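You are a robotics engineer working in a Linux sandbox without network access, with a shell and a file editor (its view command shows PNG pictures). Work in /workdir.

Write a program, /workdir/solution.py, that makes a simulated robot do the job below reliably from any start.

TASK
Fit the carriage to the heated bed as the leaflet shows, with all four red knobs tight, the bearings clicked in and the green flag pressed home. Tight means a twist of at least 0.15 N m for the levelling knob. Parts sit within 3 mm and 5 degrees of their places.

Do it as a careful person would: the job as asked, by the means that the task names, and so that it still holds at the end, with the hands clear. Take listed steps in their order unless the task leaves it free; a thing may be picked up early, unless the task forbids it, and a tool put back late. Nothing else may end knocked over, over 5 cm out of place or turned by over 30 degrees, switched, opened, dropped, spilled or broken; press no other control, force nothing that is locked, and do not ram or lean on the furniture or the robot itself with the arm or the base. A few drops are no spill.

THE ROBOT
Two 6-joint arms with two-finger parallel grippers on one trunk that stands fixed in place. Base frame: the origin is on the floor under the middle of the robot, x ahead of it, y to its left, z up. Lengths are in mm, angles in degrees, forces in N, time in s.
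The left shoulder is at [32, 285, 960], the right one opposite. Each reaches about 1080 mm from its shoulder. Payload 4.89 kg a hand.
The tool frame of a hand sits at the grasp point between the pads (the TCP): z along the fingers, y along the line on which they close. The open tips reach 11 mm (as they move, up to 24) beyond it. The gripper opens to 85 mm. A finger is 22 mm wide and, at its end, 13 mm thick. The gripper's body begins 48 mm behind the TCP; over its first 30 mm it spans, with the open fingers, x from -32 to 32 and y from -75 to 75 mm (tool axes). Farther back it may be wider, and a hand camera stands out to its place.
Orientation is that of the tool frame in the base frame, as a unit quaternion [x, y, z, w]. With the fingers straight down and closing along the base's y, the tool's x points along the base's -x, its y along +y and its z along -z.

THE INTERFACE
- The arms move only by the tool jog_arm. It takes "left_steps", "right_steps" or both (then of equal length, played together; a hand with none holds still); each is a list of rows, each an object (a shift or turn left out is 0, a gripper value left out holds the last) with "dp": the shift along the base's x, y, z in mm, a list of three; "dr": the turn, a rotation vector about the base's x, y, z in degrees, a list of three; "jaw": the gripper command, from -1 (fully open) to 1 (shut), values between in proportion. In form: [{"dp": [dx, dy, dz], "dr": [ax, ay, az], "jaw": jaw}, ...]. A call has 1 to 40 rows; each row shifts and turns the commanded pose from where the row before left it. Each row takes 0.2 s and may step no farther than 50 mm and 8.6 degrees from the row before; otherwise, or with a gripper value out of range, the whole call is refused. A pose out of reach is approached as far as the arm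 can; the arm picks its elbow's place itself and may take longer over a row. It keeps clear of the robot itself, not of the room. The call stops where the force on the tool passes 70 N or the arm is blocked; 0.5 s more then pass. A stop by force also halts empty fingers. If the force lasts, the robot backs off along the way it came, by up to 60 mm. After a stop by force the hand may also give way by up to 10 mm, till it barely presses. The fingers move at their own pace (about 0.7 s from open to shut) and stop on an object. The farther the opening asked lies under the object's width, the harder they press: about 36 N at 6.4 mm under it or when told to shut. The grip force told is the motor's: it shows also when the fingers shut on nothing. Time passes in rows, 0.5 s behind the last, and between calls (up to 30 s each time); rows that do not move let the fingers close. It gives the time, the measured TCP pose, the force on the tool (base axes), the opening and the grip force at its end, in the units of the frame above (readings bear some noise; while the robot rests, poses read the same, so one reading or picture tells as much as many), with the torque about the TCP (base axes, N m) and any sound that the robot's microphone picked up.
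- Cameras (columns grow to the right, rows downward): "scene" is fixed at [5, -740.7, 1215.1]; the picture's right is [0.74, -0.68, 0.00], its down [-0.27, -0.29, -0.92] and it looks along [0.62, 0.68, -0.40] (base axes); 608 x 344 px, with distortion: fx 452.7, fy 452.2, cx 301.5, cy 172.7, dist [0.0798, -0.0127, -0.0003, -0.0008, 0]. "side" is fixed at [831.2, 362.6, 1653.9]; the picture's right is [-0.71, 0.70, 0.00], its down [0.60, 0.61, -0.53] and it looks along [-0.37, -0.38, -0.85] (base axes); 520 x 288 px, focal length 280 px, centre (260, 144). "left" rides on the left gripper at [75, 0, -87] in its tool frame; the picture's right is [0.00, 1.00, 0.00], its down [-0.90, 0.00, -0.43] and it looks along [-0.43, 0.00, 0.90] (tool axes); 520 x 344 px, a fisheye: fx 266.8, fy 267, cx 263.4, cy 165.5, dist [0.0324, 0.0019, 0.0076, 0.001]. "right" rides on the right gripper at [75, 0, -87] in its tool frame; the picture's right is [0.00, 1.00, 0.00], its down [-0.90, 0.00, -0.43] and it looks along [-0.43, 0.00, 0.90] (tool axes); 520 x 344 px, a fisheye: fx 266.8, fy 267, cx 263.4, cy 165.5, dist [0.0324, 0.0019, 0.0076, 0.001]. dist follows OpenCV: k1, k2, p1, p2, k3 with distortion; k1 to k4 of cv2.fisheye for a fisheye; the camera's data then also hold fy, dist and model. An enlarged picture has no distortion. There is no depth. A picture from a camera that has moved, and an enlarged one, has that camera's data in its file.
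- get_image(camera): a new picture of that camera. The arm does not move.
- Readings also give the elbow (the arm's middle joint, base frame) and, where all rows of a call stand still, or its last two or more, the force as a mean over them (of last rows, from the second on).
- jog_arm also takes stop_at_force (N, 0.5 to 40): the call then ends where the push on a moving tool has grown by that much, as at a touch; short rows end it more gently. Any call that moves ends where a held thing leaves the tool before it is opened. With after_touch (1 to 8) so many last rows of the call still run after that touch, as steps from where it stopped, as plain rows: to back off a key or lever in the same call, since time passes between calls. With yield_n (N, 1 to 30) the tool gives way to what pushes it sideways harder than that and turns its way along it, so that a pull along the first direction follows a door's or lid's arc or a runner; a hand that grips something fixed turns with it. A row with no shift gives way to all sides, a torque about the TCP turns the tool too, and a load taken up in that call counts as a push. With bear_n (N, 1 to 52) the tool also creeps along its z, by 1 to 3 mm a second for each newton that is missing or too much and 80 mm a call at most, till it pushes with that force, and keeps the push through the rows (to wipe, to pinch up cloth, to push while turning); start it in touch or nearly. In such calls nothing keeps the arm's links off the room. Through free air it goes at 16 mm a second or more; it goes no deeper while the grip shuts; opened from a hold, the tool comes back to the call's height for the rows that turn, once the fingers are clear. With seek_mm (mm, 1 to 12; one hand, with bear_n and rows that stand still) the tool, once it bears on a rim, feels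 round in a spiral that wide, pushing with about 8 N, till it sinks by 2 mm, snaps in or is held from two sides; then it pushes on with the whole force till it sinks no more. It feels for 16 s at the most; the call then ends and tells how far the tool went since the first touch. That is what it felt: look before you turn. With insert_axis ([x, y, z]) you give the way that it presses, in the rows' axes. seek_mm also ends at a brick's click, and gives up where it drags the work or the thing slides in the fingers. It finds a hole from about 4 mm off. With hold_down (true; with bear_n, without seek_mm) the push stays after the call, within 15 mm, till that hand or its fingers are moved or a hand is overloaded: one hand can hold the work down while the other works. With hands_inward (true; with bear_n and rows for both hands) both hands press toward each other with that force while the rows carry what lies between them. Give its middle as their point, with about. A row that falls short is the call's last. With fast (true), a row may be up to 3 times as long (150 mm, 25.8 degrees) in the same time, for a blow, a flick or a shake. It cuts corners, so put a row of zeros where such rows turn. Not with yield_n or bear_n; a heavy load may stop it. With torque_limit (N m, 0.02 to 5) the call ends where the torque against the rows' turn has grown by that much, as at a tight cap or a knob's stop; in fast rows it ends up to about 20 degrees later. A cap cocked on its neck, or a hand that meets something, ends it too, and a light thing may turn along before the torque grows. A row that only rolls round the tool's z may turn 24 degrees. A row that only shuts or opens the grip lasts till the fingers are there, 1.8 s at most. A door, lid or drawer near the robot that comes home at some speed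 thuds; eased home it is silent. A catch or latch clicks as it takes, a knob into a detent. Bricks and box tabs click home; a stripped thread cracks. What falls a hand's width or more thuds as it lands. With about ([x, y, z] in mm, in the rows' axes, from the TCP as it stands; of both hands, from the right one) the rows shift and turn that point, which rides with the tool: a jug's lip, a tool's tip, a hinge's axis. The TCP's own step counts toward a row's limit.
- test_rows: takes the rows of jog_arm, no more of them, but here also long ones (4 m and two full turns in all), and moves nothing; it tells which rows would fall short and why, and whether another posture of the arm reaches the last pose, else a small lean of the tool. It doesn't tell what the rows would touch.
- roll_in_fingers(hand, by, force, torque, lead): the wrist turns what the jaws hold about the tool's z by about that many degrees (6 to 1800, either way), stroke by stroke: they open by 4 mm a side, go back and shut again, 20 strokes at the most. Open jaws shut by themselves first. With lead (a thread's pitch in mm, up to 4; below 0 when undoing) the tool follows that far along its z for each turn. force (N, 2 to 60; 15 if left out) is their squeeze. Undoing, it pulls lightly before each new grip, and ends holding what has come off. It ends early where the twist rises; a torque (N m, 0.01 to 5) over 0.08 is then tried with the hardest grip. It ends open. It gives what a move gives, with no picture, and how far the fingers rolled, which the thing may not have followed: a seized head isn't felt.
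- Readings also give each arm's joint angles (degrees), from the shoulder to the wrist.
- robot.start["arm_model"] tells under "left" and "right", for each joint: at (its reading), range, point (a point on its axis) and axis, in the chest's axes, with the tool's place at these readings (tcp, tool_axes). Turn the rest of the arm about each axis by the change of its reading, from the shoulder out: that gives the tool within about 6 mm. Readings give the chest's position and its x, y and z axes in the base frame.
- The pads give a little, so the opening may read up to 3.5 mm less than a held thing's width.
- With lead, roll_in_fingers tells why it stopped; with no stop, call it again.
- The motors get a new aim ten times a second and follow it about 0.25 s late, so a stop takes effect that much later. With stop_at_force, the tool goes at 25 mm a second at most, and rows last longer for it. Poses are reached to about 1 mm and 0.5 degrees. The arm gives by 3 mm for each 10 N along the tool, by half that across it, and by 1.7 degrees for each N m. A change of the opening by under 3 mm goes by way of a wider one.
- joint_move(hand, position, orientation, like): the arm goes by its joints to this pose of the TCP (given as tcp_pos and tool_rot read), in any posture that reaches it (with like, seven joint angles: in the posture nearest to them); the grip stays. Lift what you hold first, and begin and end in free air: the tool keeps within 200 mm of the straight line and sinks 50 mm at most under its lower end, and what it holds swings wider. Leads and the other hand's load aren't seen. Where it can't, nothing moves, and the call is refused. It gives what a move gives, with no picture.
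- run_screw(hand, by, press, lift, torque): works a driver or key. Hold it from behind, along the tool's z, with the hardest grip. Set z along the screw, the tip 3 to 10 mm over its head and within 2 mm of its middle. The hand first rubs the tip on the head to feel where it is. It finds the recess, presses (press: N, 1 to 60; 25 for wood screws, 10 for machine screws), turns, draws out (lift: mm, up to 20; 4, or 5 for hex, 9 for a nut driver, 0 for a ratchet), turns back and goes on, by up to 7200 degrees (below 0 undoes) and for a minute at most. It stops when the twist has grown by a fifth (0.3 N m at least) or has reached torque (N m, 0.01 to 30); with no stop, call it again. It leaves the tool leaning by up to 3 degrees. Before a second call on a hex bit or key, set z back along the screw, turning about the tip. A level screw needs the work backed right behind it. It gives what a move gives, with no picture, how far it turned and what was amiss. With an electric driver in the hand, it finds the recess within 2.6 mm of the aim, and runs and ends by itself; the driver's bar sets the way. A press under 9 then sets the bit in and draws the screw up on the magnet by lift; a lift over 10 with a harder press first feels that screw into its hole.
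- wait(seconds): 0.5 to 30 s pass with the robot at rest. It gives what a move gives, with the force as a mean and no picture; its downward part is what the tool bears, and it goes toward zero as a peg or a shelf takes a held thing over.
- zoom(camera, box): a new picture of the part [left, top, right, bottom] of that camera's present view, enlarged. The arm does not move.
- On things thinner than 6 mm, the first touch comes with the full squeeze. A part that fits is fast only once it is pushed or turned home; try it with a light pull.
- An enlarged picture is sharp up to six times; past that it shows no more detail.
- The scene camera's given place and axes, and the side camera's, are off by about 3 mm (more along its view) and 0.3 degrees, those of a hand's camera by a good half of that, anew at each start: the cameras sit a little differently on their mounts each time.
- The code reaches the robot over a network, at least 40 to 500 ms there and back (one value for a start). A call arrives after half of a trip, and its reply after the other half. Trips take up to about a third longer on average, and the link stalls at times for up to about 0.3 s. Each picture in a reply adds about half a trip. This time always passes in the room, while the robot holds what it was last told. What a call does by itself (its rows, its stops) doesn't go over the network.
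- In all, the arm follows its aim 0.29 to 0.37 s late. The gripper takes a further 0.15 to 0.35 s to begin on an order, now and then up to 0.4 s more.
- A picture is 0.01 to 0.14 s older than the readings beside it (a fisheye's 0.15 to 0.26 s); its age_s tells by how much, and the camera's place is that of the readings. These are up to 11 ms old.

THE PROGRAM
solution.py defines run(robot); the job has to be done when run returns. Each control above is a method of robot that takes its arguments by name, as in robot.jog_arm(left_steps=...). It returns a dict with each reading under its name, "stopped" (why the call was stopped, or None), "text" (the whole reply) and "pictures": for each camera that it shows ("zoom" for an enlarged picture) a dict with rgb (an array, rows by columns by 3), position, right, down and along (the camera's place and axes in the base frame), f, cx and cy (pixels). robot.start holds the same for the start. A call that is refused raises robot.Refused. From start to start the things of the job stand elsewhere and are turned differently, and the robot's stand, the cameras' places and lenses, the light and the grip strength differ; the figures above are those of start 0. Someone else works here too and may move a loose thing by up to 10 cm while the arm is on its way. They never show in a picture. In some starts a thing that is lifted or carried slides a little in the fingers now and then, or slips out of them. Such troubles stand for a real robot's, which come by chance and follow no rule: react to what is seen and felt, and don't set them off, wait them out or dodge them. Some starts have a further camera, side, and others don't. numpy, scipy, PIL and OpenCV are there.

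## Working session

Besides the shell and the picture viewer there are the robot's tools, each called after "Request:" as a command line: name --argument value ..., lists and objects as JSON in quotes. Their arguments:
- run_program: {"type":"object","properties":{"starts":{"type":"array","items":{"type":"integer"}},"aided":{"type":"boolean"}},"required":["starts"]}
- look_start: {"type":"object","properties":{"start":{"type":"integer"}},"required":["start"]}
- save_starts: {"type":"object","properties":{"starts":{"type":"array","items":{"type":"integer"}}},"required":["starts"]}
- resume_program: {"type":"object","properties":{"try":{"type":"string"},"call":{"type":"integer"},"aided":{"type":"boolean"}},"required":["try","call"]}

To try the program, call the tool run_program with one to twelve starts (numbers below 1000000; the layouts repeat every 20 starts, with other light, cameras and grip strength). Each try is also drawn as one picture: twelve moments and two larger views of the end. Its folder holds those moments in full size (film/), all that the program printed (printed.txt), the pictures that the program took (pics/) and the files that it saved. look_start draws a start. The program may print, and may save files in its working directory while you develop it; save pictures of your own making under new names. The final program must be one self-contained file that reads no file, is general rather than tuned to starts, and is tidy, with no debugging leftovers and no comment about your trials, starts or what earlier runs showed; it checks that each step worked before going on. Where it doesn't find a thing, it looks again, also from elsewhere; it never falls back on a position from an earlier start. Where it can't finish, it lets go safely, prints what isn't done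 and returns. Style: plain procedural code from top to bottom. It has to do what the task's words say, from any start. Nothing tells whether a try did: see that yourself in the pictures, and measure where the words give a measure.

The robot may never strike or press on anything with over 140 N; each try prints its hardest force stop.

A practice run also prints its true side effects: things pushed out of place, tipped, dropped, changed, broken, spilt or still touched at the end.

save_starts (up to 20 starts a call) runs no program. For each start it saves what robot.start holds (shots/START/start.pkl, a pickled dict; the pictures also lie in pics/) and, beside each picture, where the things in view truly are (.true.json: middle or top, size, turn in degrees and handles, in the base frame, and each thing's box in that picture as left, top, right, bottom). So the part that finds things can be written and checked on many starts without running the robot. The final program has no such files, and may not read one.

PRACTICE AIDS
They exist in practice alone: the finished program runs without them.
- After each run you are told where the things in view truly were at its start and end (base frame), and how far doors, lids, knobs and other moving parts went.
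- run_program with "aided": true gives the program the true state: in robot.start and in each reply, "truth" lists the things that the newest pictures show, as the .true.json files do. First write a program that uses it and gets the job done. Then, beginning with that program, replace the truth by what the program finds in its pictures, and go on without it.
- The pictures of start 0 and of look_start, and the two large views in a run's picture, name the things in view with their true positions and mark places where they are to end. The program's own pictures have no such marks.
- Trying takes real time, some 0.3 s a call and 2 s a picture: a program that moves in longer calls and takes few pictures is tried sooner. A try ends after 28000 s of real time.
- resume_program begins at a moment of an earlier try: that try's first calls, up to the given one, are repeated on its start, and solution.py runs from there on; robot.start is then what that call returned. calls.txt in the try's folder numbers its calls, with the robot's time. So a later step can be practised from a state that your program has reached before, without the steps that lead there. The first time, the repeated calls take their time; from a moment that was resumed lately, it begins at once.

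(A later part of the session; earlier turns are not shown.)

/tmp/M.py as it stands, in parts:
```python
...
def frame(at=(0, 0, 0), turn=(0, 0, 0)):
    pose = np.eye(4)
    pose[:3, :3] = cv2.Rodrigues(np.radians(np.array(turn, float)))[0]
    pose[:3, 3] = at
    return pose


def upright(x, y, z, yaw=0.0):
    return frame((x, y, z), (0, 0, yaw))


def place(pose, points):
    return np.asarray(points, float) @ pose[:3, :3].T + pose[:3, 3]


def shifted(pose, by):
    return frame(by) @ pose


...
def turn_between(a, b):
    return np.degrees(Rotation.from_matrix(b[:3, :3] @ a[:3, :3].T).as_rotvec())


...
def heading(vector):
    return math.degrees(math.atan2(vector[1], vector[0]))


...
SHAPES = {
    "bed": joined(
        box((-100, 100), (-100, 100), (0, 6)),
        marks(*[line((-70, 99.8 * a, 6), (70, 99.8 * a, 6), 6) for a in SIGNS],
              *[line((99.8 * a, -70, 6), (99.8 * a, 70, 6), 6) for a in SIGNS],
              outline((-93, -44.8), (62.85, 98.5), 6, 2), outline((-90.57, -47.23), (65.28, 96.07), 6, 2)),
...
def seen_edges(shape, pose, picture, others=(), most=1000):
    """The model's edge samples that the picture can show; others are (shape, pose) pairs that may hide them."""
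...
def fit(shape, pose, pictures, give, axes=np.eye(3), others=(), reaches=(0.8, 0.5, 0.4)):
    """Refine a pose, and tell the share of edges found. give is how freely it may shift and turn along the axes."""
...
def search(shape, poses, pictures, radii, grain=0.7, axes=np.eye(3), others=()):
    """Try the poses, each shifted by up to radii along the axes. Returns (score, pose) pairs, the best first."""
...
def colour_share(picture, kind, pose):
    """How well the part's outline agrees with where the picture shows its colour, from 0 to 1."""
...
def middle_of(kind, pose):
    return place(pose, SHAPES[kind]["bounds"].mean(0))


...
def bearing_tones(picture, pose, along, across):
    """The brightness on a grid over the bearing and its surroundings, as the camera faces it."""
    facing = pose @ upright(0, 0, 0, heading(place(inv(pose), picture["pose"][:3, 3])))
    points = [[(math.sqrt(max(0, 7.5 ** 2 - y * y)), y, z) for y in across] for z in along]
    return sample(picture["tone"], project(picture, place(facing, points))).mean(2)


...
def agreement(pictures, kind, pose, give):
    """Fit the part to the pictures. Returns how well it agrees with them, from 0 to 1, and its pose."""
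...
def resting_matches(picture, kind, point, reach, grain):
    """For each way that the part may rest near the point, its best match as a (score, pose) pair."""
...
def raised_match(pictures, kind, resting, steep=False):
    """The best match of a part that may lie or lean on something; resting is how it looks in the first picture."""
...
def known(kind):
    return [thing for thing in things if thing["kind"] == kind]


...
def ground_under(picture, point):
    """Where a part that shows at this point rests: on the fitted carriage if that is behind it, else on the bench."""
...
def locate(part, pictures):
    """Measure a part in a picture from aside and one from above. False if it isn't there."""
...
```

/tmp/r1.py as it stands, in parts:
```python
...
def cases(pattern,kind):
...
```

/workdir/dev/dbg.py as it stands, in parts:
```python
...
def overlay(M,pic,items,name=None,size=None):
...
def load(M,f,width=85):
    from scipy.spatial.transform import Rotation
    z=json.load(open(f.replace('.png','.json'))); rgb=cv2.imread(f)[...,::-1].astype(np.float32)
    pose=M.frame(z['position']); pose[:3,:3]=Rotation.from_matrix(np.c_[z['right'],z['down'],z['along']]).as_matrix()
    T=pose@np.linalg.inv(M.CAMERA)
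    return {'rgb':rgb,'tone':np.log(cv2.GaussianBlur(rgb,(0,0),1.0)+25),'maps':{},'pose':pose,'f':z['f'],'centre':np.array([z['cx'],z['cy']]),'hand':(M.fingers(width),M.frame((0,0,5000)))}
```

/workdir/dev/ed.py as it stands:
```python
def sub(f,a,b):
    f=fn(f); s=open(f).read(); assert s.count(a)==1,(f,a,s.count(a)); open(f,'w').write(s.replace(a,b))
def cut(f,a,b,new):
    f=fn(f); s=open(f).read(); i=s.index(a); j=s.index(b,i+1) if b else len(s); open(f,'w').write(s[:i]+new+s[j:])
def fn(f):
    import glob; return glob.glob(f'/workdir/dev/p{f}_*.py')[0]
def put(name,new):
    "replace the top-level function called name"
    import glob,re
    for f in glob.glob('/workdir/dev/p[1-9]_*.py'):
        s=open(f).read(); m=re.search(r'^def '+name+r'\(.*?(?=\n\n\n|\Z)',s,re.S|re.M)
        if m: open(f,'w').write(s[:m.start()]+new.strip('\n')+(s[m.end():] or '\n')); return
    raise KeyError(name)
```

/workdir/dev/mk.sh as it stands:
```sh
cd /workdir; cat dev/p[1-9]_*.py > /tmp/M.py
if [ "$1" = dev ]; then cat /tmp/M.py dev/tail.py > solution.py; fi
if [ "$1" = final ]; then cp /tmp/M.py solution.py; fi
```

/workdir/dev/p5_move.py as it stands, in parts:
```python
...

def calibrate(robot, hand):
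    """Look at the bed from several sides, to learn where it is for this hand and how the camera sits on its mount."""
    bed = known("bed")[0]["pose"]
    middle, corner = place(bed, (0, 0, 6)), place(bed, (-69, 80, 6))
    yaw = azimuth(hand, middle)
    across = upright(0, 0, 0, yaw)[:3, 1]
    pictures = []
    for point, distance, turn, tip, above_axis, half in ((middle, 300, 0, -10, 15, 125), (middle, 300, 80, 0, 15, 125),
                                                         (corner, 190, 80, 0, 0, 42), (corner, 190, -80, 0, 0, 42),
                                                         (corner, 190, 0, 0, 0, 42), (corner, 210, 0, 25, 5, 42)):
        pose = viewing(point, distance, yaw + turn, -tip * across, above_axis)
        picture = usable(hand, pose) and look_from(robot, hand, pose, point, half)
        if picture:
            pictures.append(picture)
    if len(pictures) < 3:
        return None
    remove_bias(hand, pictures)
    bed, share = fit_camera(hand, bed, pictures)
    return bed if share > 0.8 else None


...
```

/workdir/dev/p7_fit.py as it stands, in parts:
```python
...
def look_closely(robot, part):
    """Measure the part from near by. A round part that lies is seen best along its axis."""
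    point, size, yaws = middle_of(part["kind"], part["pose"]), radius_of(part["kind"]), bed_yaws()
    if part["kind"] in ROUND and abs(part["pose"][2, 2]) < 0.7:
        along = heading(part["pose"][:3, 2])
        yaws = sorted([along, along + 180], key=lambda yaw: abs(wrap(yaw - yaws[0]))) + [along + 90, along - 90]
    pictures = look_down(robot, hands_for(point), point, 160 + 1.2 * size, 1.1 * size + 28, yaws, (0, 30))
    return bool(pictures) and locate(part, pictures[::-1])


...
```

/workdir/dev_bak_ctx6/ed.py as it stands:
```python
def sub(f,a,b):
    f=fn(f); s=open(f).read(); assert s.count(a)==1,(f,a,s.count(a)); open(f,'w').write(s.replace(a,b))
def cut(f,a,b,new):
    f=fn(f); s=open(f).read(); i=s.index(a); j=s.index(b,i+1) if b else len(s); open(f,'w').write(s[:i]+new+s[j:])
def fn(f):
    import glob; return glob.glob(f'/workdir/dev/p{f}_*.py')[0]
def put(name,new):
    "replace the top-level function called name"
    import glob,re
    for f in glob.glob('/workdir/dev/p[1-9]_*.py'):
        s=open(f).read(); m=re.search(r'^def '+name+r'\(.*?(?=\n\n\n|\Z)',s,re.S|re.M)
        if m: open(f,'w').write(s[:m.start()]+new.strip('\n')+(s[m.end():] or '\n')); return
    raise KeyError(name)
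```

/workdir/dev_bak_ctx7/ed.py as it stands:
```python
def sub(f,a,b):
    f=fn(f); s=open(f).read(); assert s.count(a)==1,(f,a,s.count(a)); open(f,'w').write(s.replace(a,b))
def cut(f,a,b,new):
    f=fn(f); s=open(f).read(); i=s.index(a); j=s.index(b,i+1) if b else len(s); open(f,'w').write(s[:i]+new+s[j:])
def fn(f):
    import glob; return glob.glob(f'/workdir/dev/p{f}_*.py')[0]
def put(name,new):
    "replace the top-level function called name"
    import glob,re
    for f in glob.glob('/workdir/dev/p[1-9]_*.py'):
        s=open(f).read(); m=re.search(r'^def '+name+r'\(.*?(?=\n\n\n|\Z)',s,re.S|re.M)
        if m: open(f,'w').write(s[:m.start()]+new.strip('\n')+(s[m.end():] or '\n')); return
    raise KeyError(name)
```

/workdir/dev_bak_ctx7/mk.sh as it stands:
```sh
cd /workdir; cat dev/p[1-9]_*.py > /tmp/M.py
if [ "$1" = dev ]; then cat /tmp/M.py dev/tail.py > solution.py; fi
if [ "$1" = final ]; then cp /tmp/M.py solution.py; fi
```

```bash
cd /workdir; cat > /tmp/r3.py <<'E'
import sys,time; sys.path[:0]=['/tmp','/workdir/dev']
from r1 import *
for run,n,ok,pose in cases(sys.argv[1],'bearing'):
    pics=[show.pic(run,k)[0] for k in (n,n-1)]
    R=M.known('rest')
    if not R: print(run,'no rest'); continue
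    R=R[0]['pose']; shape=M.SHAPES['rest']
    loc=M.place(inv(R),pose[:3,3])
    if abs(loc[1])>50 or abs(loc[0])>170: continue
    others=[(M.SHAPES['bearing'],pose)]
    t=time.time()
    p=M.search(shape,[R],pics,(4,4,0),0.5,others=others)[0][1]
    p,share=M.fit(shape,p,pics,(1,1,0.01,0.005,0.005,0.1),others=others)
    ne=[len(M.seen_edges(shape,p,q,others)) for q in pics]
    print(run[-3:],n,'loc',loc,'share %.2f'%share,ne,'d',(inv(R)@p)[:3,3],'yaw %.2f'%M.turn_between(R,p)[2],'%.2f'%(time.time()-t))
E
python3 /tmp/r3.py '030_*'; python3 /tmp/r3.py '028_*'
```

```text
149 80 loc [115.1  39.4   7.3] share 0.56 [74, 50] d [-1.6 -2.6  0. ] yaw 0.01 0.04
150 80 loc [ 41.2 -42.7   7.4] share 0.58 [136, 117] d [-1.3 -1.6  0. ] yaw -0.02 0.10
152 92 loc [67.6 47.7  7.5] share 0.48 [100, 72] d [ 0.4 -0.8  0. ] yaw -0.00 0.05
153 87 loc [169.1 -17.3   7.4] share 0.53 [46, 49] d [-0.3 -2.5  0. ] yaw -0.00 0.04
155 80 loc [47.8 -0.3 15.4] share 0.68 [136, 98] d [-0.4 -0.1 -0. ] yaw 0.01 0.05
155 86 loc [-130.8  -37.7   11.4] share 0.66 [104, 87] d [-0.4 -0.2  0. ] yaw 0.01 0.12
156 91 loc [-54.1  48.8   7.3] share 0.68 [121, 77] d [-0.1 -0.3  0. ] yaw -0.04 0.09
157 83 loc [27.4 37.9 14. ] share 0.50 [140, 79] d [-1.1 -1.4 -0. ] yaw -0.02 0.05
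157 106 loc [23.7 22.   7.5] share 0.53 [161, 125] d [-0.3 -1.6 -0. ] yaw 0.01 0.05
157 116 loc [24.4 22.  16.9] share 0.60 [142, 130] d [-0.1 -1.7 -0. ] yaw 0.01 0.06
159 84 loc [-28.1  -0.4  16.4] share 0.67 [144, 110] d [-0.4 -1.1 -0. ] yaw 0.03 0.08
159 88 loc [97.9 17.9  7.5] share 0.18 [101, 87] d [-1.3  4.5  0. ] yaw 0.01 0.06
159 91 loc [-33.2  -1.   17.5] share 0.23 [157, 109] d [-0.2 -2.6 -0. ] yaw 0.00 0.15
159 96 loc [-32.7  -0.2  16.8] share 0.23 [142, 97] d [ 0.5 -2.6 -0. ] yaw 0.00 0.14
159 101 loc [-32.8   0.7  17.5] share 0.22 [140, 98] d [-0.5 -1.7 -0. ] yaw 0.00 0.05
166 85 loc [122.8 -32.4   7.2] share 0.70 [126, 77] d [-1.1 -0.7 -0. ] yaw 0.01 0.08
168 83 loc [ 52.4 -23.7  14. ] share 0.61 [138, 123] d [-0.5 -1.5  0. ] yaw 0.02 0.06
168 88 loc [ 52.  -23.7  14.2] share 0.57 [132, 117] d [-0.5 -1.4  0. ] yaw 0.02 0.06
139 80 loc [-28.4  -0.7  14.8] share 0.45 [150, 109] d [-2.4 -0.7  0. ] yaw 0.02 0.06
139 86 loc [98.6 16.7 13.6] share 0.80 [90, 85] d [ 0.6 -1.1 -0. ] yaw 0.02 0.09
141 86 loc [-168.1   47.9    7.2] share 0.36 [28, 38] d [-0.2  0.1 -0. ] yaw -0.00 0.03
143 82 loc [ 58.2 -46.5   7.6] share 0.61 [128, 93] d [-1.5 -2.1 -0. ] yaw 0.01 0.08
146 89 loc [123.3 -34.1   7.4] share 0.65 [126, 79] d [-0.5 -2.4  0. ] yaw -0.00 0.12
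146 100 loc [151.  -33.2   7.4] share 0.75 [52, 62] d [-0.3 -1.7  0. ] yaw -0.01 0.05
146 105 loc [150.8 -32.5   7.4] share 0.52 [51, 63] d [ 0.7 -0.7  0. ] yaw -0.00 0.05
146 110 loc [150.9 -33.4   7.4] share 0.41 [52, 63] d [ 1.5 -0.8  0. ] yaw -0.00 0.04
146 121 loc [151.1 -28.9   7.4] share 0.86 [55, 63] d [-0.5 -1.6  0. ] yaw -0.00 0.08
147 80 loc [ 15.8 -41.6   7.5] share 0.61 [148, 102] d [-0.1 -0.9 -0. ] yaw 0.05 0.05
147 86 loc [-94.6 -37.3   7.4] share 0.58 [166, 124] d [-0.1 -1.3 -0. ] yaw 0.01 0.11
147 92 loc [-85.2  45.4   7.4] share 0.73 [116, 86] d [ 0.2 -1.  -0. ] yaw 0.01 0.08
148 83 loc [ 51.9 -24.3  13.6] share 0.66 [126, 117] d [-1.  -2.1 -0. ] yaw -0.03 0.07
```

```bash
cd /workdir; cat > /tmp/r4.py <<'E'
import sys,time; sys.path[:0]=['/tmp','/workdir/dev']
from r1 import *
import cv2
ims=[]
for run,n,ok,pose in cases('030_start159','bearing'):
    pics=[show.pic(run,k)[0] for k in (n,n-1)]
    R=M.known('rest')[0]['pose']; shape=M.SHAPES['rest']
    loc=M.place(inv(R),pose[:3,3])
    if abs(loc[1])>50 or abs(loc[0])>170: continue
    others=[(M.SHAPES['bearing'],pose)]
    t=time.time()
    piv=M.frame(pose[:3,3])
    poses=[piv@M.upright(0,0,0,y)@inv(piv)@R for y in np.arange(-8,8.1,1)]
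    p=M.search(shape,poses,pics,(10,10,0),0.8,others=others)[0][1]
    p,share=M.fit(shape,p,pics,(1,1,0.01,0.005,0.005,1),others=others)
    print(run[-3:],n,'loc',loc,'share %.2f'%share,'d',(inv(R)@p)[:3,3],'yaw %.2f'%M.turn_between(R,p)[2],'%.2f'%(time.time()-t))
    im=dbg.overlay(M,pics[1],[('rest',p)]); ims.append(cv2.resize(im,(420,420)))
ims.append(ims[0]*0)
cv2.imwrite('/tmp/a.png',np.vstack([np.hstack(ims[:3]),np.hstack(ims[3:6])]))
E
python3 /tmp/r4.py; sed -n '/1363 TRY/,/1532 TRY/p' runs/030_start159/log.txt | cut -c1-220; grep -B12 "1363 TRY" runs/030_start159/log.txt | cut -c1-200
```

```text
159 84 loc [-28.1  -0.4  16.4] share 0.49 d [-0.4 -0.7 -0. ] yaw 0.58 0.12
159 88 loc [97.9 17.9  7.5] share 0.59 d [-1.1 -0.5 -0. ] yaw 6.34 0.12
159 91 loc [-33.2  -1.   17.5] share 0.59 d [-1.   1.6 -0. ] yaw 5.72 0.19
159 96 loc [-32.7  -0.2  16.8] share 0.64 d [-0.6  2.3  0. ] yaw 5.62 0.16
159 101 loc [-32.8   0.7  17.5] share 0.63 d [-0.7  3.3  0. ] yaw 5.73 0.11
1363 TRY bearing FAILED
1364     JOG left the held thing left the tool; the commanded pose is now the measured one [] [558.0,-36.1,818.4] open 0.0 F [0.8, -0.6, -0.8]
1378   locate bearing #88 sc 0.37 False [580.8,-164.2,747.7][-80.8,61.0,80.8] top 755.2 cpu 0
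1378 TRY bearing FAILED
1382   stock #89 cpu 1 [('fl', 0.35), ('be', 0.52), ('be', 0.36), ('be', 0.1)]
1398   locate bearing #91 sc 0.36 True [559.3,-33.5,757.7][-69.0,63.3,75.5] top 767.1 cpu 0
1398   plan left cost 10.3 w 15 open 26 lean 8 at [556.7,-33.7,776.8] cpu 7
1410     pick_up #92 share 0.90 col 1.00
1414     pick_up #93 share 0.89 col 1.00
1421   pick False open 26.0
1421 TRY bearing FAILED
1427   stock #94 cpu 2 [('fl', 0.35), ('be', 0.38), ('be', 0.31), ('be', 0.12)]
1436   locate bearing #96 sc 0.31 True [560.1,-33.9,757.0][-71.8,65.5,74.1] top 765.2 cpu 0
1436   plan left cost 9.0 w 15 open 26 lean 0 at [560.1,-33.9,776.3] cpu 4
1445     pick_up #97 share 0.78 col 1.00
1448     pick_up #98 share 0.85 col 1.00
1456   pick False open 26.0
1456 TRY bearing FAILED
1462   stock #99 cpu 2 [('fl', 0.35), ('be', 0.36), ('be', 0.32), ('be', 0.1)]
1471   locate bearing #101 sc 0.32 True [561.0,-33.8,757.7][-69.2,63.2,75.7] top 767.1 cpu 0
1471   plan left cost 10.2 w 15 open 26 lean 10 at [561.3,-37.4,778.5] cpu 8
1483     pick_up #102 share 0.85 col 1.00
1487     pick_up #103 share 0.94 col 1.00
1495   pick True open 14.9
1497   inhand #104 steady 0.72  d [0.8,-0.8,0.0][-0.0,0.1,0.6]
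1497   base #105 0.85 [-0.9,-0.3,-0.0][-0.0,-0.0,-0.0]
1509   push gap 4.9 xy [-0.1,-0.9] F [0.02, 0.06, -0.16] clicks 0
1514     JOG left it sank and bears again, or is held from two sides; the commanded pose is now the measured one ['the left tool went since the first touch: [-0.9, 2.0, -2.8]', 'heard: snap'] [428.3,-113.1,800.1] open 14
1515   push gap 1.9 xy [-1.1,1.1] F [-1.34, 0.27, 7.04] clicks 1
1518     JOG left  ['heard: pop'] [428.3,-113.1,800.1] open 20.8 F [0.1, -0.2, -0.1]
1531     JOG left touch ['heard: snap'] [427.1,-111.2,808.9] open 0.0 F [0.0, -0.5, 0.8]
1531   push gap -0.3 xy [-0.4,-0.0] F [-0.02, -0.09, -0.07] clicks 1
1532   press_home True
1532   click_in True 1
1532 TRY bearing ok
1246     roll -16 False M -0.02 F [-1.28, 2.88, 2.73] open 40.1
1265     roll -16 False M 0.03 F [0.23, 0.05, 2.77] open 39.9
1286     roll -16 False M 0.04 F [-0.93, -0.63, 2.71] open 39.5
1308     roll -16 False M -0.01 F [-0.81, -0.51, 5.54] open 38.9
1324     roll -16 True M -0.53 F [-0.01, 0.06, 0.27] open 39.2
1327   tighten True
1327 TRY knob ok
1342   locate bearing #84 sc 0.38 True [560.0,-38.5,756.6][-79.0,70.6,70.3] top 766.5 cpu 0
1342   plan left cost 9.1 w 15 open 26 lean 0 at [560.0,-38.5,775.9] cpu 6
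1352     pick_up #85 share 0.56 col 1.00
1355     pick_up #86 share 0.56 col 1.00
1363   pick False open 0.0
1363 TRY bearing FAILED
```

View /tmp/a.png

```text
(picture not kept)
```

```bash
cd /workdir; git diff --no-index --stat dev_bak_ctx7 dev 2>/dev/null | tail -3; PYTHONPATH=dev python3 - <<'E'
from ed import *
sub(5,'''def calibrate(robot, hand):''','''def measure_rest(pictures, point):
    """The bearing rest is loose: if it stands near the point, measure it anew."""
    shape = SHAPES["rest"]
    for rest in known("rest"):
        if (abs(place(inv(rest["pose"]), point)[:2]) < (170, 50)).all():
            turned = [frame(point, (0, 0, yaw)) @ shifted(rest["pose"], -point) for yaw in np.arange(-10, 10.1, 0.5)]
            starts = [search(shape, [rest["pose"]], pictures, (3, 3, 0), 0.5)[0][1],
                      search(shape, turned, pictures, (10, 10, 0), 0.8)[0][1]]
            (near, near_share), (far, far_share) = (fit(shape, start, pictures, (1, 1, 0.01, 0.01, 0.01, 0.2))
                                                    for start in starts)
            if max(near_share, far_share - 0.15) > 0.35:
                rest["pose"] = near if near_share > far_share - 0.15 else far


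def calibrate(robot, hand):''')
sub(7,'''    return bool(pictures) and locate(part, pictures[::-1])
''','''    if not pictures:
        return False
    measure_rest(pictures, point)
    return locate(part, pictures[::-1])
''')
E
sh dev/mk.sh; cat > /tmp/r5.py <<'E'
import sys,time,copy; sys.path[:0]=['/tmp','/workdir/dev']
from r1 import *
last=None
for run,n,ok,pose in cases(sys.argv[1],'bearing'):
    if not M.known('rest'): continue
    rest=M.known('rest')[0]
    if run!=last: R0=rest['pose'].copy(); last=run
    R=rest['pose'].copy()
    loc=M.place(inv(R),pose[:3,3])
    if abs(loc[1])>50 or abs(loc[0])>170: continue
    pics=[show.pic(run,k)[0] for k in (n,n-1)]
    t=time.time(); M.measure_rest(pics,pose[:3,3]); p=rest['pose']
    sh=M.fit(M.SHAPES['rest'],p,pics,(.01,.01,.01,.01,.01,.01))[1]
    part={'kind':'bearing','pose':pose}; r=M.locate(part,pics)
    print(run[-3:],n,'loc',loc,'share %.2f'%sh,'d',(inv(R0)@p)[:3,3],'yaw %.2f'%M.turn_between(R0,p)[2],'%.2f'%(time.time()-t),ok,r,part['pose'][:3,3]-pose[:3,3])
E
python3 /tmp/r5.py '030_*'; python3 /tmp/r5.py '028_*'
```

```text
149 80 loc [115.1  39.4   7.3] share 0.54 d [-1.6 -2.6  0. ] yaw 0.03 1.85 True True [0. 0. 0.]
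150 80 loc [ 41.2 -42.7   7.4] share 0.61 d [-1.3 -1.6  0. ] yaw -0.04 1.79 True True [ 0.  0. -0.]
152 92 loc [67.6 47.7  7.5] share 0.47 d [ 0.4 -0.8  0. ] yaw 0.00 1.76 True True [-0. -0. -0.]
153 87 loc [169.1 -17.3   7.4] share 0.56 d [-0.3 -2.5  0. ] yaw -0.01 1.66 True True [-0. -0. -0.]
155 80 loc [47.8 -0.3 15.4] share 0.68 d [-0.3 -0.1 -0. ] yaw 0.02 1.80 True True [ 0.  -0.1 -0.2]
155 86 loc [-130.5  -37.5   11.4] share 0.63 d [-0.4 -0.2 -0. ] yaw 0.03 1.86 True True [ 0.1 -0.  -0.1]
156 91 loc [-54.1  48.8   7.3] share 0.69 d [-0.1 -0.3  0. ] yaw -0.08 1.98 True True [ 0.  0. -0.]
157 83 loc [27.4 37.9 14. ] share 0.49 d [-1.2 -1.4 -0. ] yaw -0.05 4.79 True False [0. 0. 0.]
157 106 loc [24.8 23.4  7.5] share 0.50 d [-0.3 -1.6 -0. ] yaw -0.01 4.97 False False [0. 0. 0.]
157 116 loc [24.7 23.6 16.9] share 0.58 d [-0.1 -1.7 -0. ] yaw 0.02 2.84 True True [-0.3 -0.4  0.9]
159 84 loc [-28.1  -0.4  16.4] share 0.65 d [-0.4 -1.1 -0. ] yaw 0.08 1.90 True True [-0.8  0.4 -1.8]
159 88 loc [98.4 18.9  7.5] share 0.07 d [-0.4 -1.1 -0. ] yaw 0.08 0.83 False False [0. 0. 0.]
159 91 loc [-32.7   0.1  17.5] share 0.62 d [-1.   1.7 -0. ] yaw 5.86 1.15 True True [ 0.  -0.   0.8]
159 96 loc [-31.8   1.3  16.8] share 0.64 d [-0.6  2.3 -0. ] yaw 5.75 0.73 True True [-0.1  0.1 -0. ]
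159 101 loc [-32.2   1.6  17.5] share 0.45 d [-0.9  5.2  0. ] yaw 5.85 0.63 True True [-0.   0.  -0.7]
166 85 loc [122.8 -32.4   7.2] share 0.68 d [-1.1 -0.8 -0. ] yaw 0.04 0.93 True True [ 0.2 -0.3  0. ]
168 83 loc [ 52.4 -23.7  14. ] share 0.58 d [-0.5 -1.5  0. ] yaw 0.03 2.33 True True [-0.1  0.   0.1]
168 88 loc [ 52.5 -22.3  14.2] share 0.57 d [-0.5 -1.4  0. ] yaw 0.06 2.40 True True [-0.3 -0.3 -0.1]
168 94 loc [-104.4  -49.1    6.9] share 0.54 d [-0.4 -1.2  0. ] yaw 0.05 0.98 True True [-0. -0.  0.]
139 80 loc [-28.4  -0.7  14.8] share 0.44 d [-2.3 -0.7  0. ] yaw 0.06 2.00 True True [ 0.  -0.2  0.5]
139 86 loc [100.9  17.3  13.6] share 0.70 d [ 0.6 -1.2 -0. ] yaw 0.11 0.81 True True [-0.8 -0.2 -0.5]
141 86 loc [-168.1   47.9    7.2] share 0.23 d [0. 0. 0.] yaw 0.00 1.63 True True [ 0.   0.1 -0. ]
143 82 loc [ 58.2 -46.5   7.6] share 0.59 d [-1.5 -2.  -0. ] yaw 0.01 2.51 True True [ 0.9  0.4 -0. ]
146 89 loc [123.3 -34.1   7.4] share 0.64 d [-0.5 -2.4  0. ] yaw -0.02 0.90 True True [-0.  0.  0.]
146 100 loc [151.5 -30.8   7.4] share 0.71 d [-0.3 -1.8  0. ] yaw 0.02 0.60 True True [-0.3  0.1  0. ]
146 105 loc [151.1 -30.7   7.4] share 0.51 d [ 0.8 -0.7  0. ] yaw 0.00 0.68 True True [-0.7  0.5  0. ]
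146 110 loc [150.1 -32.7   7.4] share 0.40 d [ 1.5 -0.8  0. ] yaw -0.02 0.63 True True [ 0. -0.  0.]
146 121 loc [149.6 -28.1   7.4] share 0.69 d [-1.  -1.7  0. ] yaw 0.01 1.40 True True [-0. -0.  0.]
147 80 loc [ 15.8 -41.6   7.5] share 0.58 d [-0.2 -0.9 -0. ] yaw 0.17 1.84 True True [1.4 2.2 2.3]
147 86 loc [-94.5 -36.1   7.4] share 0.61 d [-0.  -0.9 -0. ] yaw 0.21 0.90 True True [ 0.  0. -0.]
147 92 loc [-85.   46.6   7.4] share 0.69 d [ 0.2 -0.8 -0. ] yaw 0.14 1.23 True True [ 0.  0. -0.]
148 83 loc [ 51.9 -24.3  13.6] share 0.62 d [-1. -2. -0.] yaw -0.08 1.28 True True [-0.1  0.   0.1]
148 89 loc [-104.2  -48.7    7.4] share 0.51 d [-1.1 -1.1 -0. ] yaw -0.09 1.06 True True [ 1.4 -1.1 -0. ]
```

```bash
cd /workdir; python3 dev/show.py /tmp/a.png 4 330 030_start157 82r 83r 84 85 028_start147 79r 80r 81 82; grep -A8 "locate bearing #83" runs/030_start157/log.txt | cut -c1-200; grep -A8 "locate bearing #80" runs/028_start147/log.txt | cut -c1-200; python3 /tmp/r1.py 030_start157; python3 /tmp/r1.py 028_start147
```

```text
1389   locate bearing #83 sc 0.35 True [718.1,71.4,754.4][-106.5,7.5,123.2] top 765.3 cpu 1
1389   plan left cost 6.0 w 15 open 26 lean 0 at [718.1,71.4,773.7] cpu 1
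1398     pick_up #84 share 0.75 col 1.00
1402     pick_up #85 share 0.69 col 1.00
1410   pick True open 14.8
1412     JOG left the held thing left the tool; the commanded pose is now the measured one [] [665.2,47.2,828.2] open 0.5 F [0.7, 0.7, 0.5]
1413 TRY bearing FAILED
1418   stock #86 cpu 2 [('fl', 0.31), ('be', 0.38), ('be', 0.28), ('be', 0.11)]
1435   locate bearing #88 sc 0.38 True [677.1,-169.6,747.9][-15.4,89.0,15.3] top 755.4 cpu 0
1497   locate bearing #80 sc 0.41 True [579.4,159.6,748.4][-104.4,37.5,104.4] top 755.9 cpu 0
1497   plan left cost 13.7 w 15 open 26 lean 21 cpu 8
1511     pick_up #81 share 0.59 col 1.00
1514     pick_up #82 share 0.65 col 1.00
1523   pick True open 14.8
1526   inhand #83 steady 0.69 SLID to [-3.2,-0.2,7.8][-0.0,-2.4,0.4] d [5.6,0.2,0.0][-0.0,0.2,0.6]
1526   base #84 0.72 [0.2,0.6,0.0][-0.0,-0.0,0.0]
1542   push gap -5.4 xy [-0.9,0.3] F [0.2, 0.05, -0.47] []
1560     JOG left touch ['heard: snap'] [477.9,37.5,809.4] open 0.1 F [0.2, 0.9, 0.5]
157 #83 True [718.1  71.4 754.4] | flat 0.22 [719.5  68.2 747.9] tilt 0 | raised 0.21 [718.2  72.5 752.3] tilt -1
157 #88 True [ 677.1 -169.6  747.9] | flat 0.63 [ 677.4 -170.5  747.9] tilt 0 | raised 0.60 [ 677.4 -170.2  747.2] tilt 1
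157 #94 True [624.9 337.5 747.9] | flat 0.77 [624.9 337.5 747.9] tilt 0 | raised 0.78 [624.8 337.5 748.1] tilt 0
157 #106 False [701.9  73.6 747.9] | flat 0.13 [697.9  63.5 747.9] tilt -0 | raised 0.19 [702.2  72.3 759.4] tilt -3
157 #116 True [702.   72.9 757.3] | flat 0.16 [702.7  67.  747.9] tilt -0 | raised 0.22 [702.5  72.6 760.7] tilt -2
147 #80 True [579.4 159.6 748.4] | flat 0.48 [581.  161.7 748.4] tilt 0 | raised 0.54 [580.8 161.8 750.7] tilt -2
147 #86 True [583.7 270.  748.4] | flat 0.84 [583.7 270.  748.4] tilt -0 | raised 0.84 [583.8 269.9 748.1] tilt -0
147 #92 True [666.4 260.6 748.4] | flat 0.59 [666.4 260.6 748.4] tilt -0 | raised 0.58 [666.3 260.7 747.7] tilt 1
```

View /tmp/a.png

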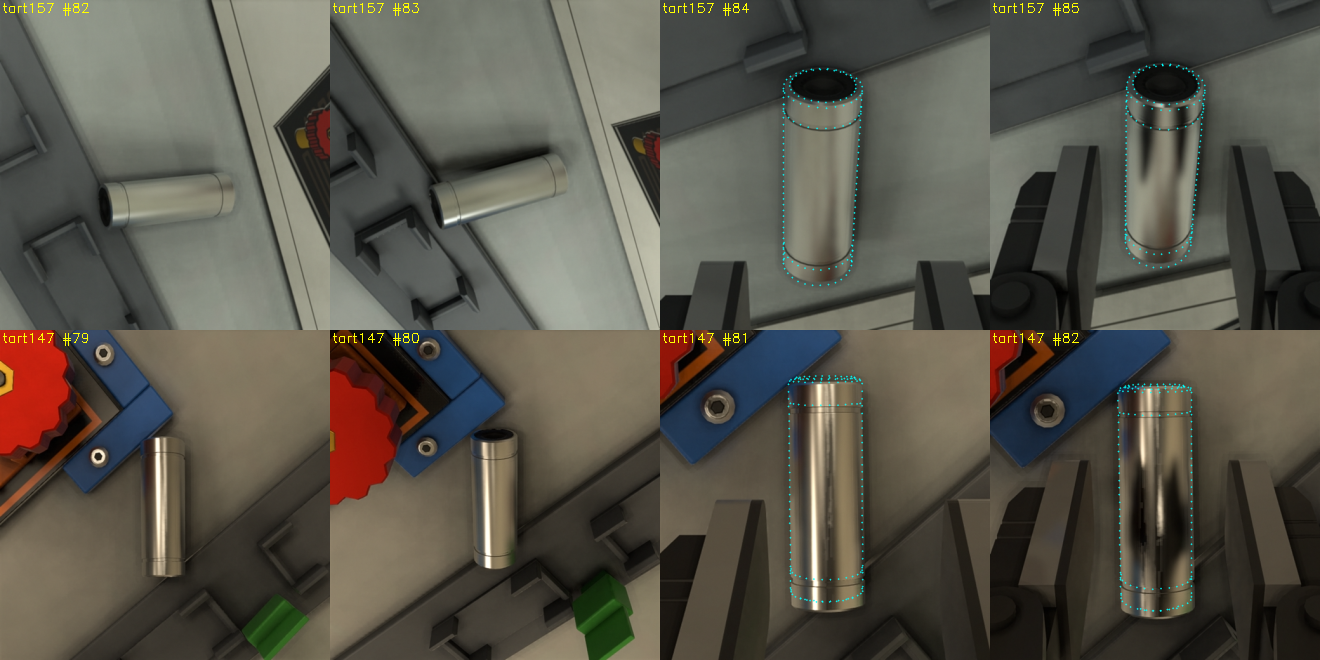

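```bash
cd /workdir; cat > /tmp/r6.py <<'E'
import sys,time,copy,math; sys.path[:0]=['/tmp','/workdir/dev']
from r1 import *
np.set_printoptions(precision=2)
def comps(picture,pose):
    along, across = np.linspace(-15, 15, 7), np.linspace(-6.75, 6.75, 13)
    body, ends = M.bearing_tones(picture, pose, along, across), M.bearing_tones(picture, pose, (-27, -20, 20, 27), across)
    uneven, beside = body.std(0).mean(), M.bearing_tones(picture, pose, along, (-11, 11)).mean(0).max()
    stripes = (abs(np.diff(body.mean(0))).sum() - 3 * uneven) / 0.5
    stop = min((ends[0] - ends[1]).std(), (ends[2] - ends[3]).std()) / (uneven + 0.05)
    shine = 0.7 + (body.mean(0).max() - beside) / 0.3
    return np.array([stripes,stop,shine]).clip(0,1)
for pat in sys.argv[1:]:
  for run,n,ok,pose in cases(pat,'bearing'):
    pics=[show.pic(run,k)[0] for k in (n,n-1)]
    stiff=(0.3,0.3,.01,.01,.01,.01)
    e=[M.fit(M.SHAPES['bearing'],pose,[p],stiff,reaches=(.6,.4))[1] for p in pics]
    a=M.agreement(pics,'bearing',pose,stiff)[0]
    if a<0.5: print(run[-3:],n,ok,'agree %.2f'%a,'edges',np.array(e),[comps(p,pose) for p in pics],'col',np.array([M.colour_share(p,'bearing',pose) for p in pics]))
E
python3 /tmp/r6.py '030_*' '028_*' '024_*'
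```

```text
157 83 True agree 0.41 edges [0.48 0.38] [array([1., 1., 1.], dtype=float32), array([1.  , 0.93, 1.  ], dtype=float32)] col [1. 1.]
157 106 False agree 0.10 edges [0.16 0.36] [array([0.  , 0.56, 0.3 ], dtype=float32), array([0.81, 0.92, 1.  ], dtype=float32)] col [1. 1.]
157 116 True agree 0.47 edges [0.49 0.45] [array([1., 1., 1.], dtype=float32), array([0.87, 0.99, 1.  ], dtype=float32)] col [1. 1.]
159 88 False agree 0.00 edges [0.14 0.  ] [array([0.  , 0.23, 0.65], dtype=float32), array([0.  , 1.  , 0.68], dtype=float32)] col [1. 1.]
138 86 True agree 0.41 edges [0.36 0.42] [array([1., 1., 1.], dtype=float32), array([1., 1., 1.], dtype=float32)] col [1. 1.]
128 90 True agree 0.38 edges [0.67 0.46] [array([1. , 0.3, 1. ], dtype=float32), array([1., 1., 1.], dtype=float32)] col [1. 1.]
128 95 True agree 0.37 edges [0.61 0.53] [array([1.  , 0.32, 1.  ], dtype=float32), array([1., 1., 1.], dtype=float32)] col [1. 1.]
130 99 True agree 0.43 edges [0.68 0.24] [array([1., 1., 1.], dtype=float32), array([1.  , 0.9 , 0.97], dtype=float32)] col [1. 1.]
137 103 False agree 0.01 edges [0.09 0.  ] [array([1.  , 0.14, 0.72], dtype=float32), array([0.74, 0.92, 0.7 ], dtype=float32)] col [1. 1.]
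137 112 False agree 0.00 edges [0. 0.] [array([1.  , 0.12, 0.72], dtype=float32), array([1.  , 1.  , 0.71], dtype=float32)] col [1. 1.]
```

```bash
cd /workdir; python3 - <<'E'
import json,glob
for s in (17,7):
  seen=set()
  for f in glob.glob(f'shots/{s}/pics/*.true.json'):
    d=json.load(open(f)); L=d if isinstance(d,list) else d.get('things',d)
    for t in L:
        if 'bearing' in t['name'] and str(t['centre']) not in seen: seen.add(str(t['centre'])); print(s,{k:v for k,v in t.items() if k!='box'})
E
cat > /tmp/r7.py <<'E'
import sys,time,copy,math; sys.path[:0]=['/tmp','/workdir/dev']
from r1 import *
import cv2
np.set_printoptions(precision=2)
ims=[]
for run,n,ok,pose in cases('030_start157','bearing'):
    if n not in(83,106,116): continue
    pics=[show.pic(run,k)[0] for k in (n,n-1)]
    M.measure_rest(pics,pose[:3,3])
    kind='bearing'
    ground=M.ground_under(pics[0],M.middle_of(kind,pose))
    for score,resting in M.resting_matches(pics[0],kind,ground,16,1.0):
        print(n,'resting',score,resting[:3,3],M.heading(resting[:3,2]))
        for steep in(False,True):
            s,T=M.raised_match(pics,kind,resting,steep)
            print('  ',steep,'%.2f'%s,T[:3,3],'tilt %.0f'%np.degrees(np.arcsin(T[2,2])),M.heading(T[:3,2]))
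    for p in pics: ims.append(cv2.resize(dbg.overlay(M,p,[('bearing',T)]),(420,420)))
cv2.imwrite('/tmp/a.png',np.vstack([np.hstack(ims[0::2]),np.hstack(ims[1::2])]))
E
python3 /tmp/r7.py
```

```text
17 {'name': 'linear bearing', 'centre': [718.0, 69.0, 751.0], 'size': [45.0, 15.0, 15.0], 'yaw': 163.0, 'tilt': 28, 'foot_top_z': [738.0, 764.0]}
17 {'name': 'linear bearing', 'centre': [625.0, 338.0, 747.0], 'size': [45.0, 15.0, 15.0], 'yaw': 18.0, 'tilt': 0, 'foot_top_z': [740.0, 755.0]}
17 {'name': 'linear bearing', 'centre': [677.0, -170.0, 747.0], 'size': [45.0, 15.0, 15.0], 'yaw': -161.0, 'tilt': 0, 'foot_top_z': [740.0, 755.0]}
17 {'name': 'bearing rest', 'centre': [676.0, 95.0, 749.0], 'size': [290.0, 44.0, 18.0], 'yaw': -85.0, 'tilt': 0, 'foot_top_z': [740.0, 758.0]}
7 {'name': 'linear bearing', 'centre': [666.0, 260.0, 747.0], 'size': [45.0, 15.0, 15.0], 'yaw': 125.0, 'tilt': 0, 'foot_top_z': [740.0, 755.0]}
7 {'name': 'linear bearing', 'centre': [584.0, 270.0, 747.0], 'size': [45.0, 15.0, 15.0], 'yaw': 107.0, 'tilt': 0, 'foot_top_z': [740.0, 755.0]}
7 {'name': 'linear bearing', 'centre': [579.0, 159.0, 750.0], 'size': [45.0, 15.0, 15.0], 'yaw': 140.0, 'tilt': 87, 'foot_top_z': [740.0, 761.0]}
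7 {'name': 'bearing rest', 'centre': [620.0, 175.0, 749.0], 'size': [290.0, 44.0, 18.0], 'yaw': -90.0, 'tilt': 0, 'foot_top_z': [740.0, 758.0]}
83 resting 0.32465593255382785 [719.97  68.07 747.88] 175.13513513513513
   False 0.21 [718.19  72.45 752.28] tilt -1 173.05000696120368
   True 0.25 [718.12  71.45 752.87] tilt -2 168.05071877921708
106 resting 0.352570320460881 [697.97  63.89 747.88] 14.594594594594593
   False 0.19 [702.23  72.27 759.4 ] tilt -3 12.51525943711939
   True 0.20 [701.56  70.93 757.19] tilt -11 7.548869646829925
116 resting 0.4361620843410492 [702.63  66.95 747.88] 9.729729729729728
   False 0.22 [702.49  72.63 760.69] tilt -2 7.056134961199364
   True 0.53 [701.71  72.5  758.21] tilt -35 0.15372354931290702
```

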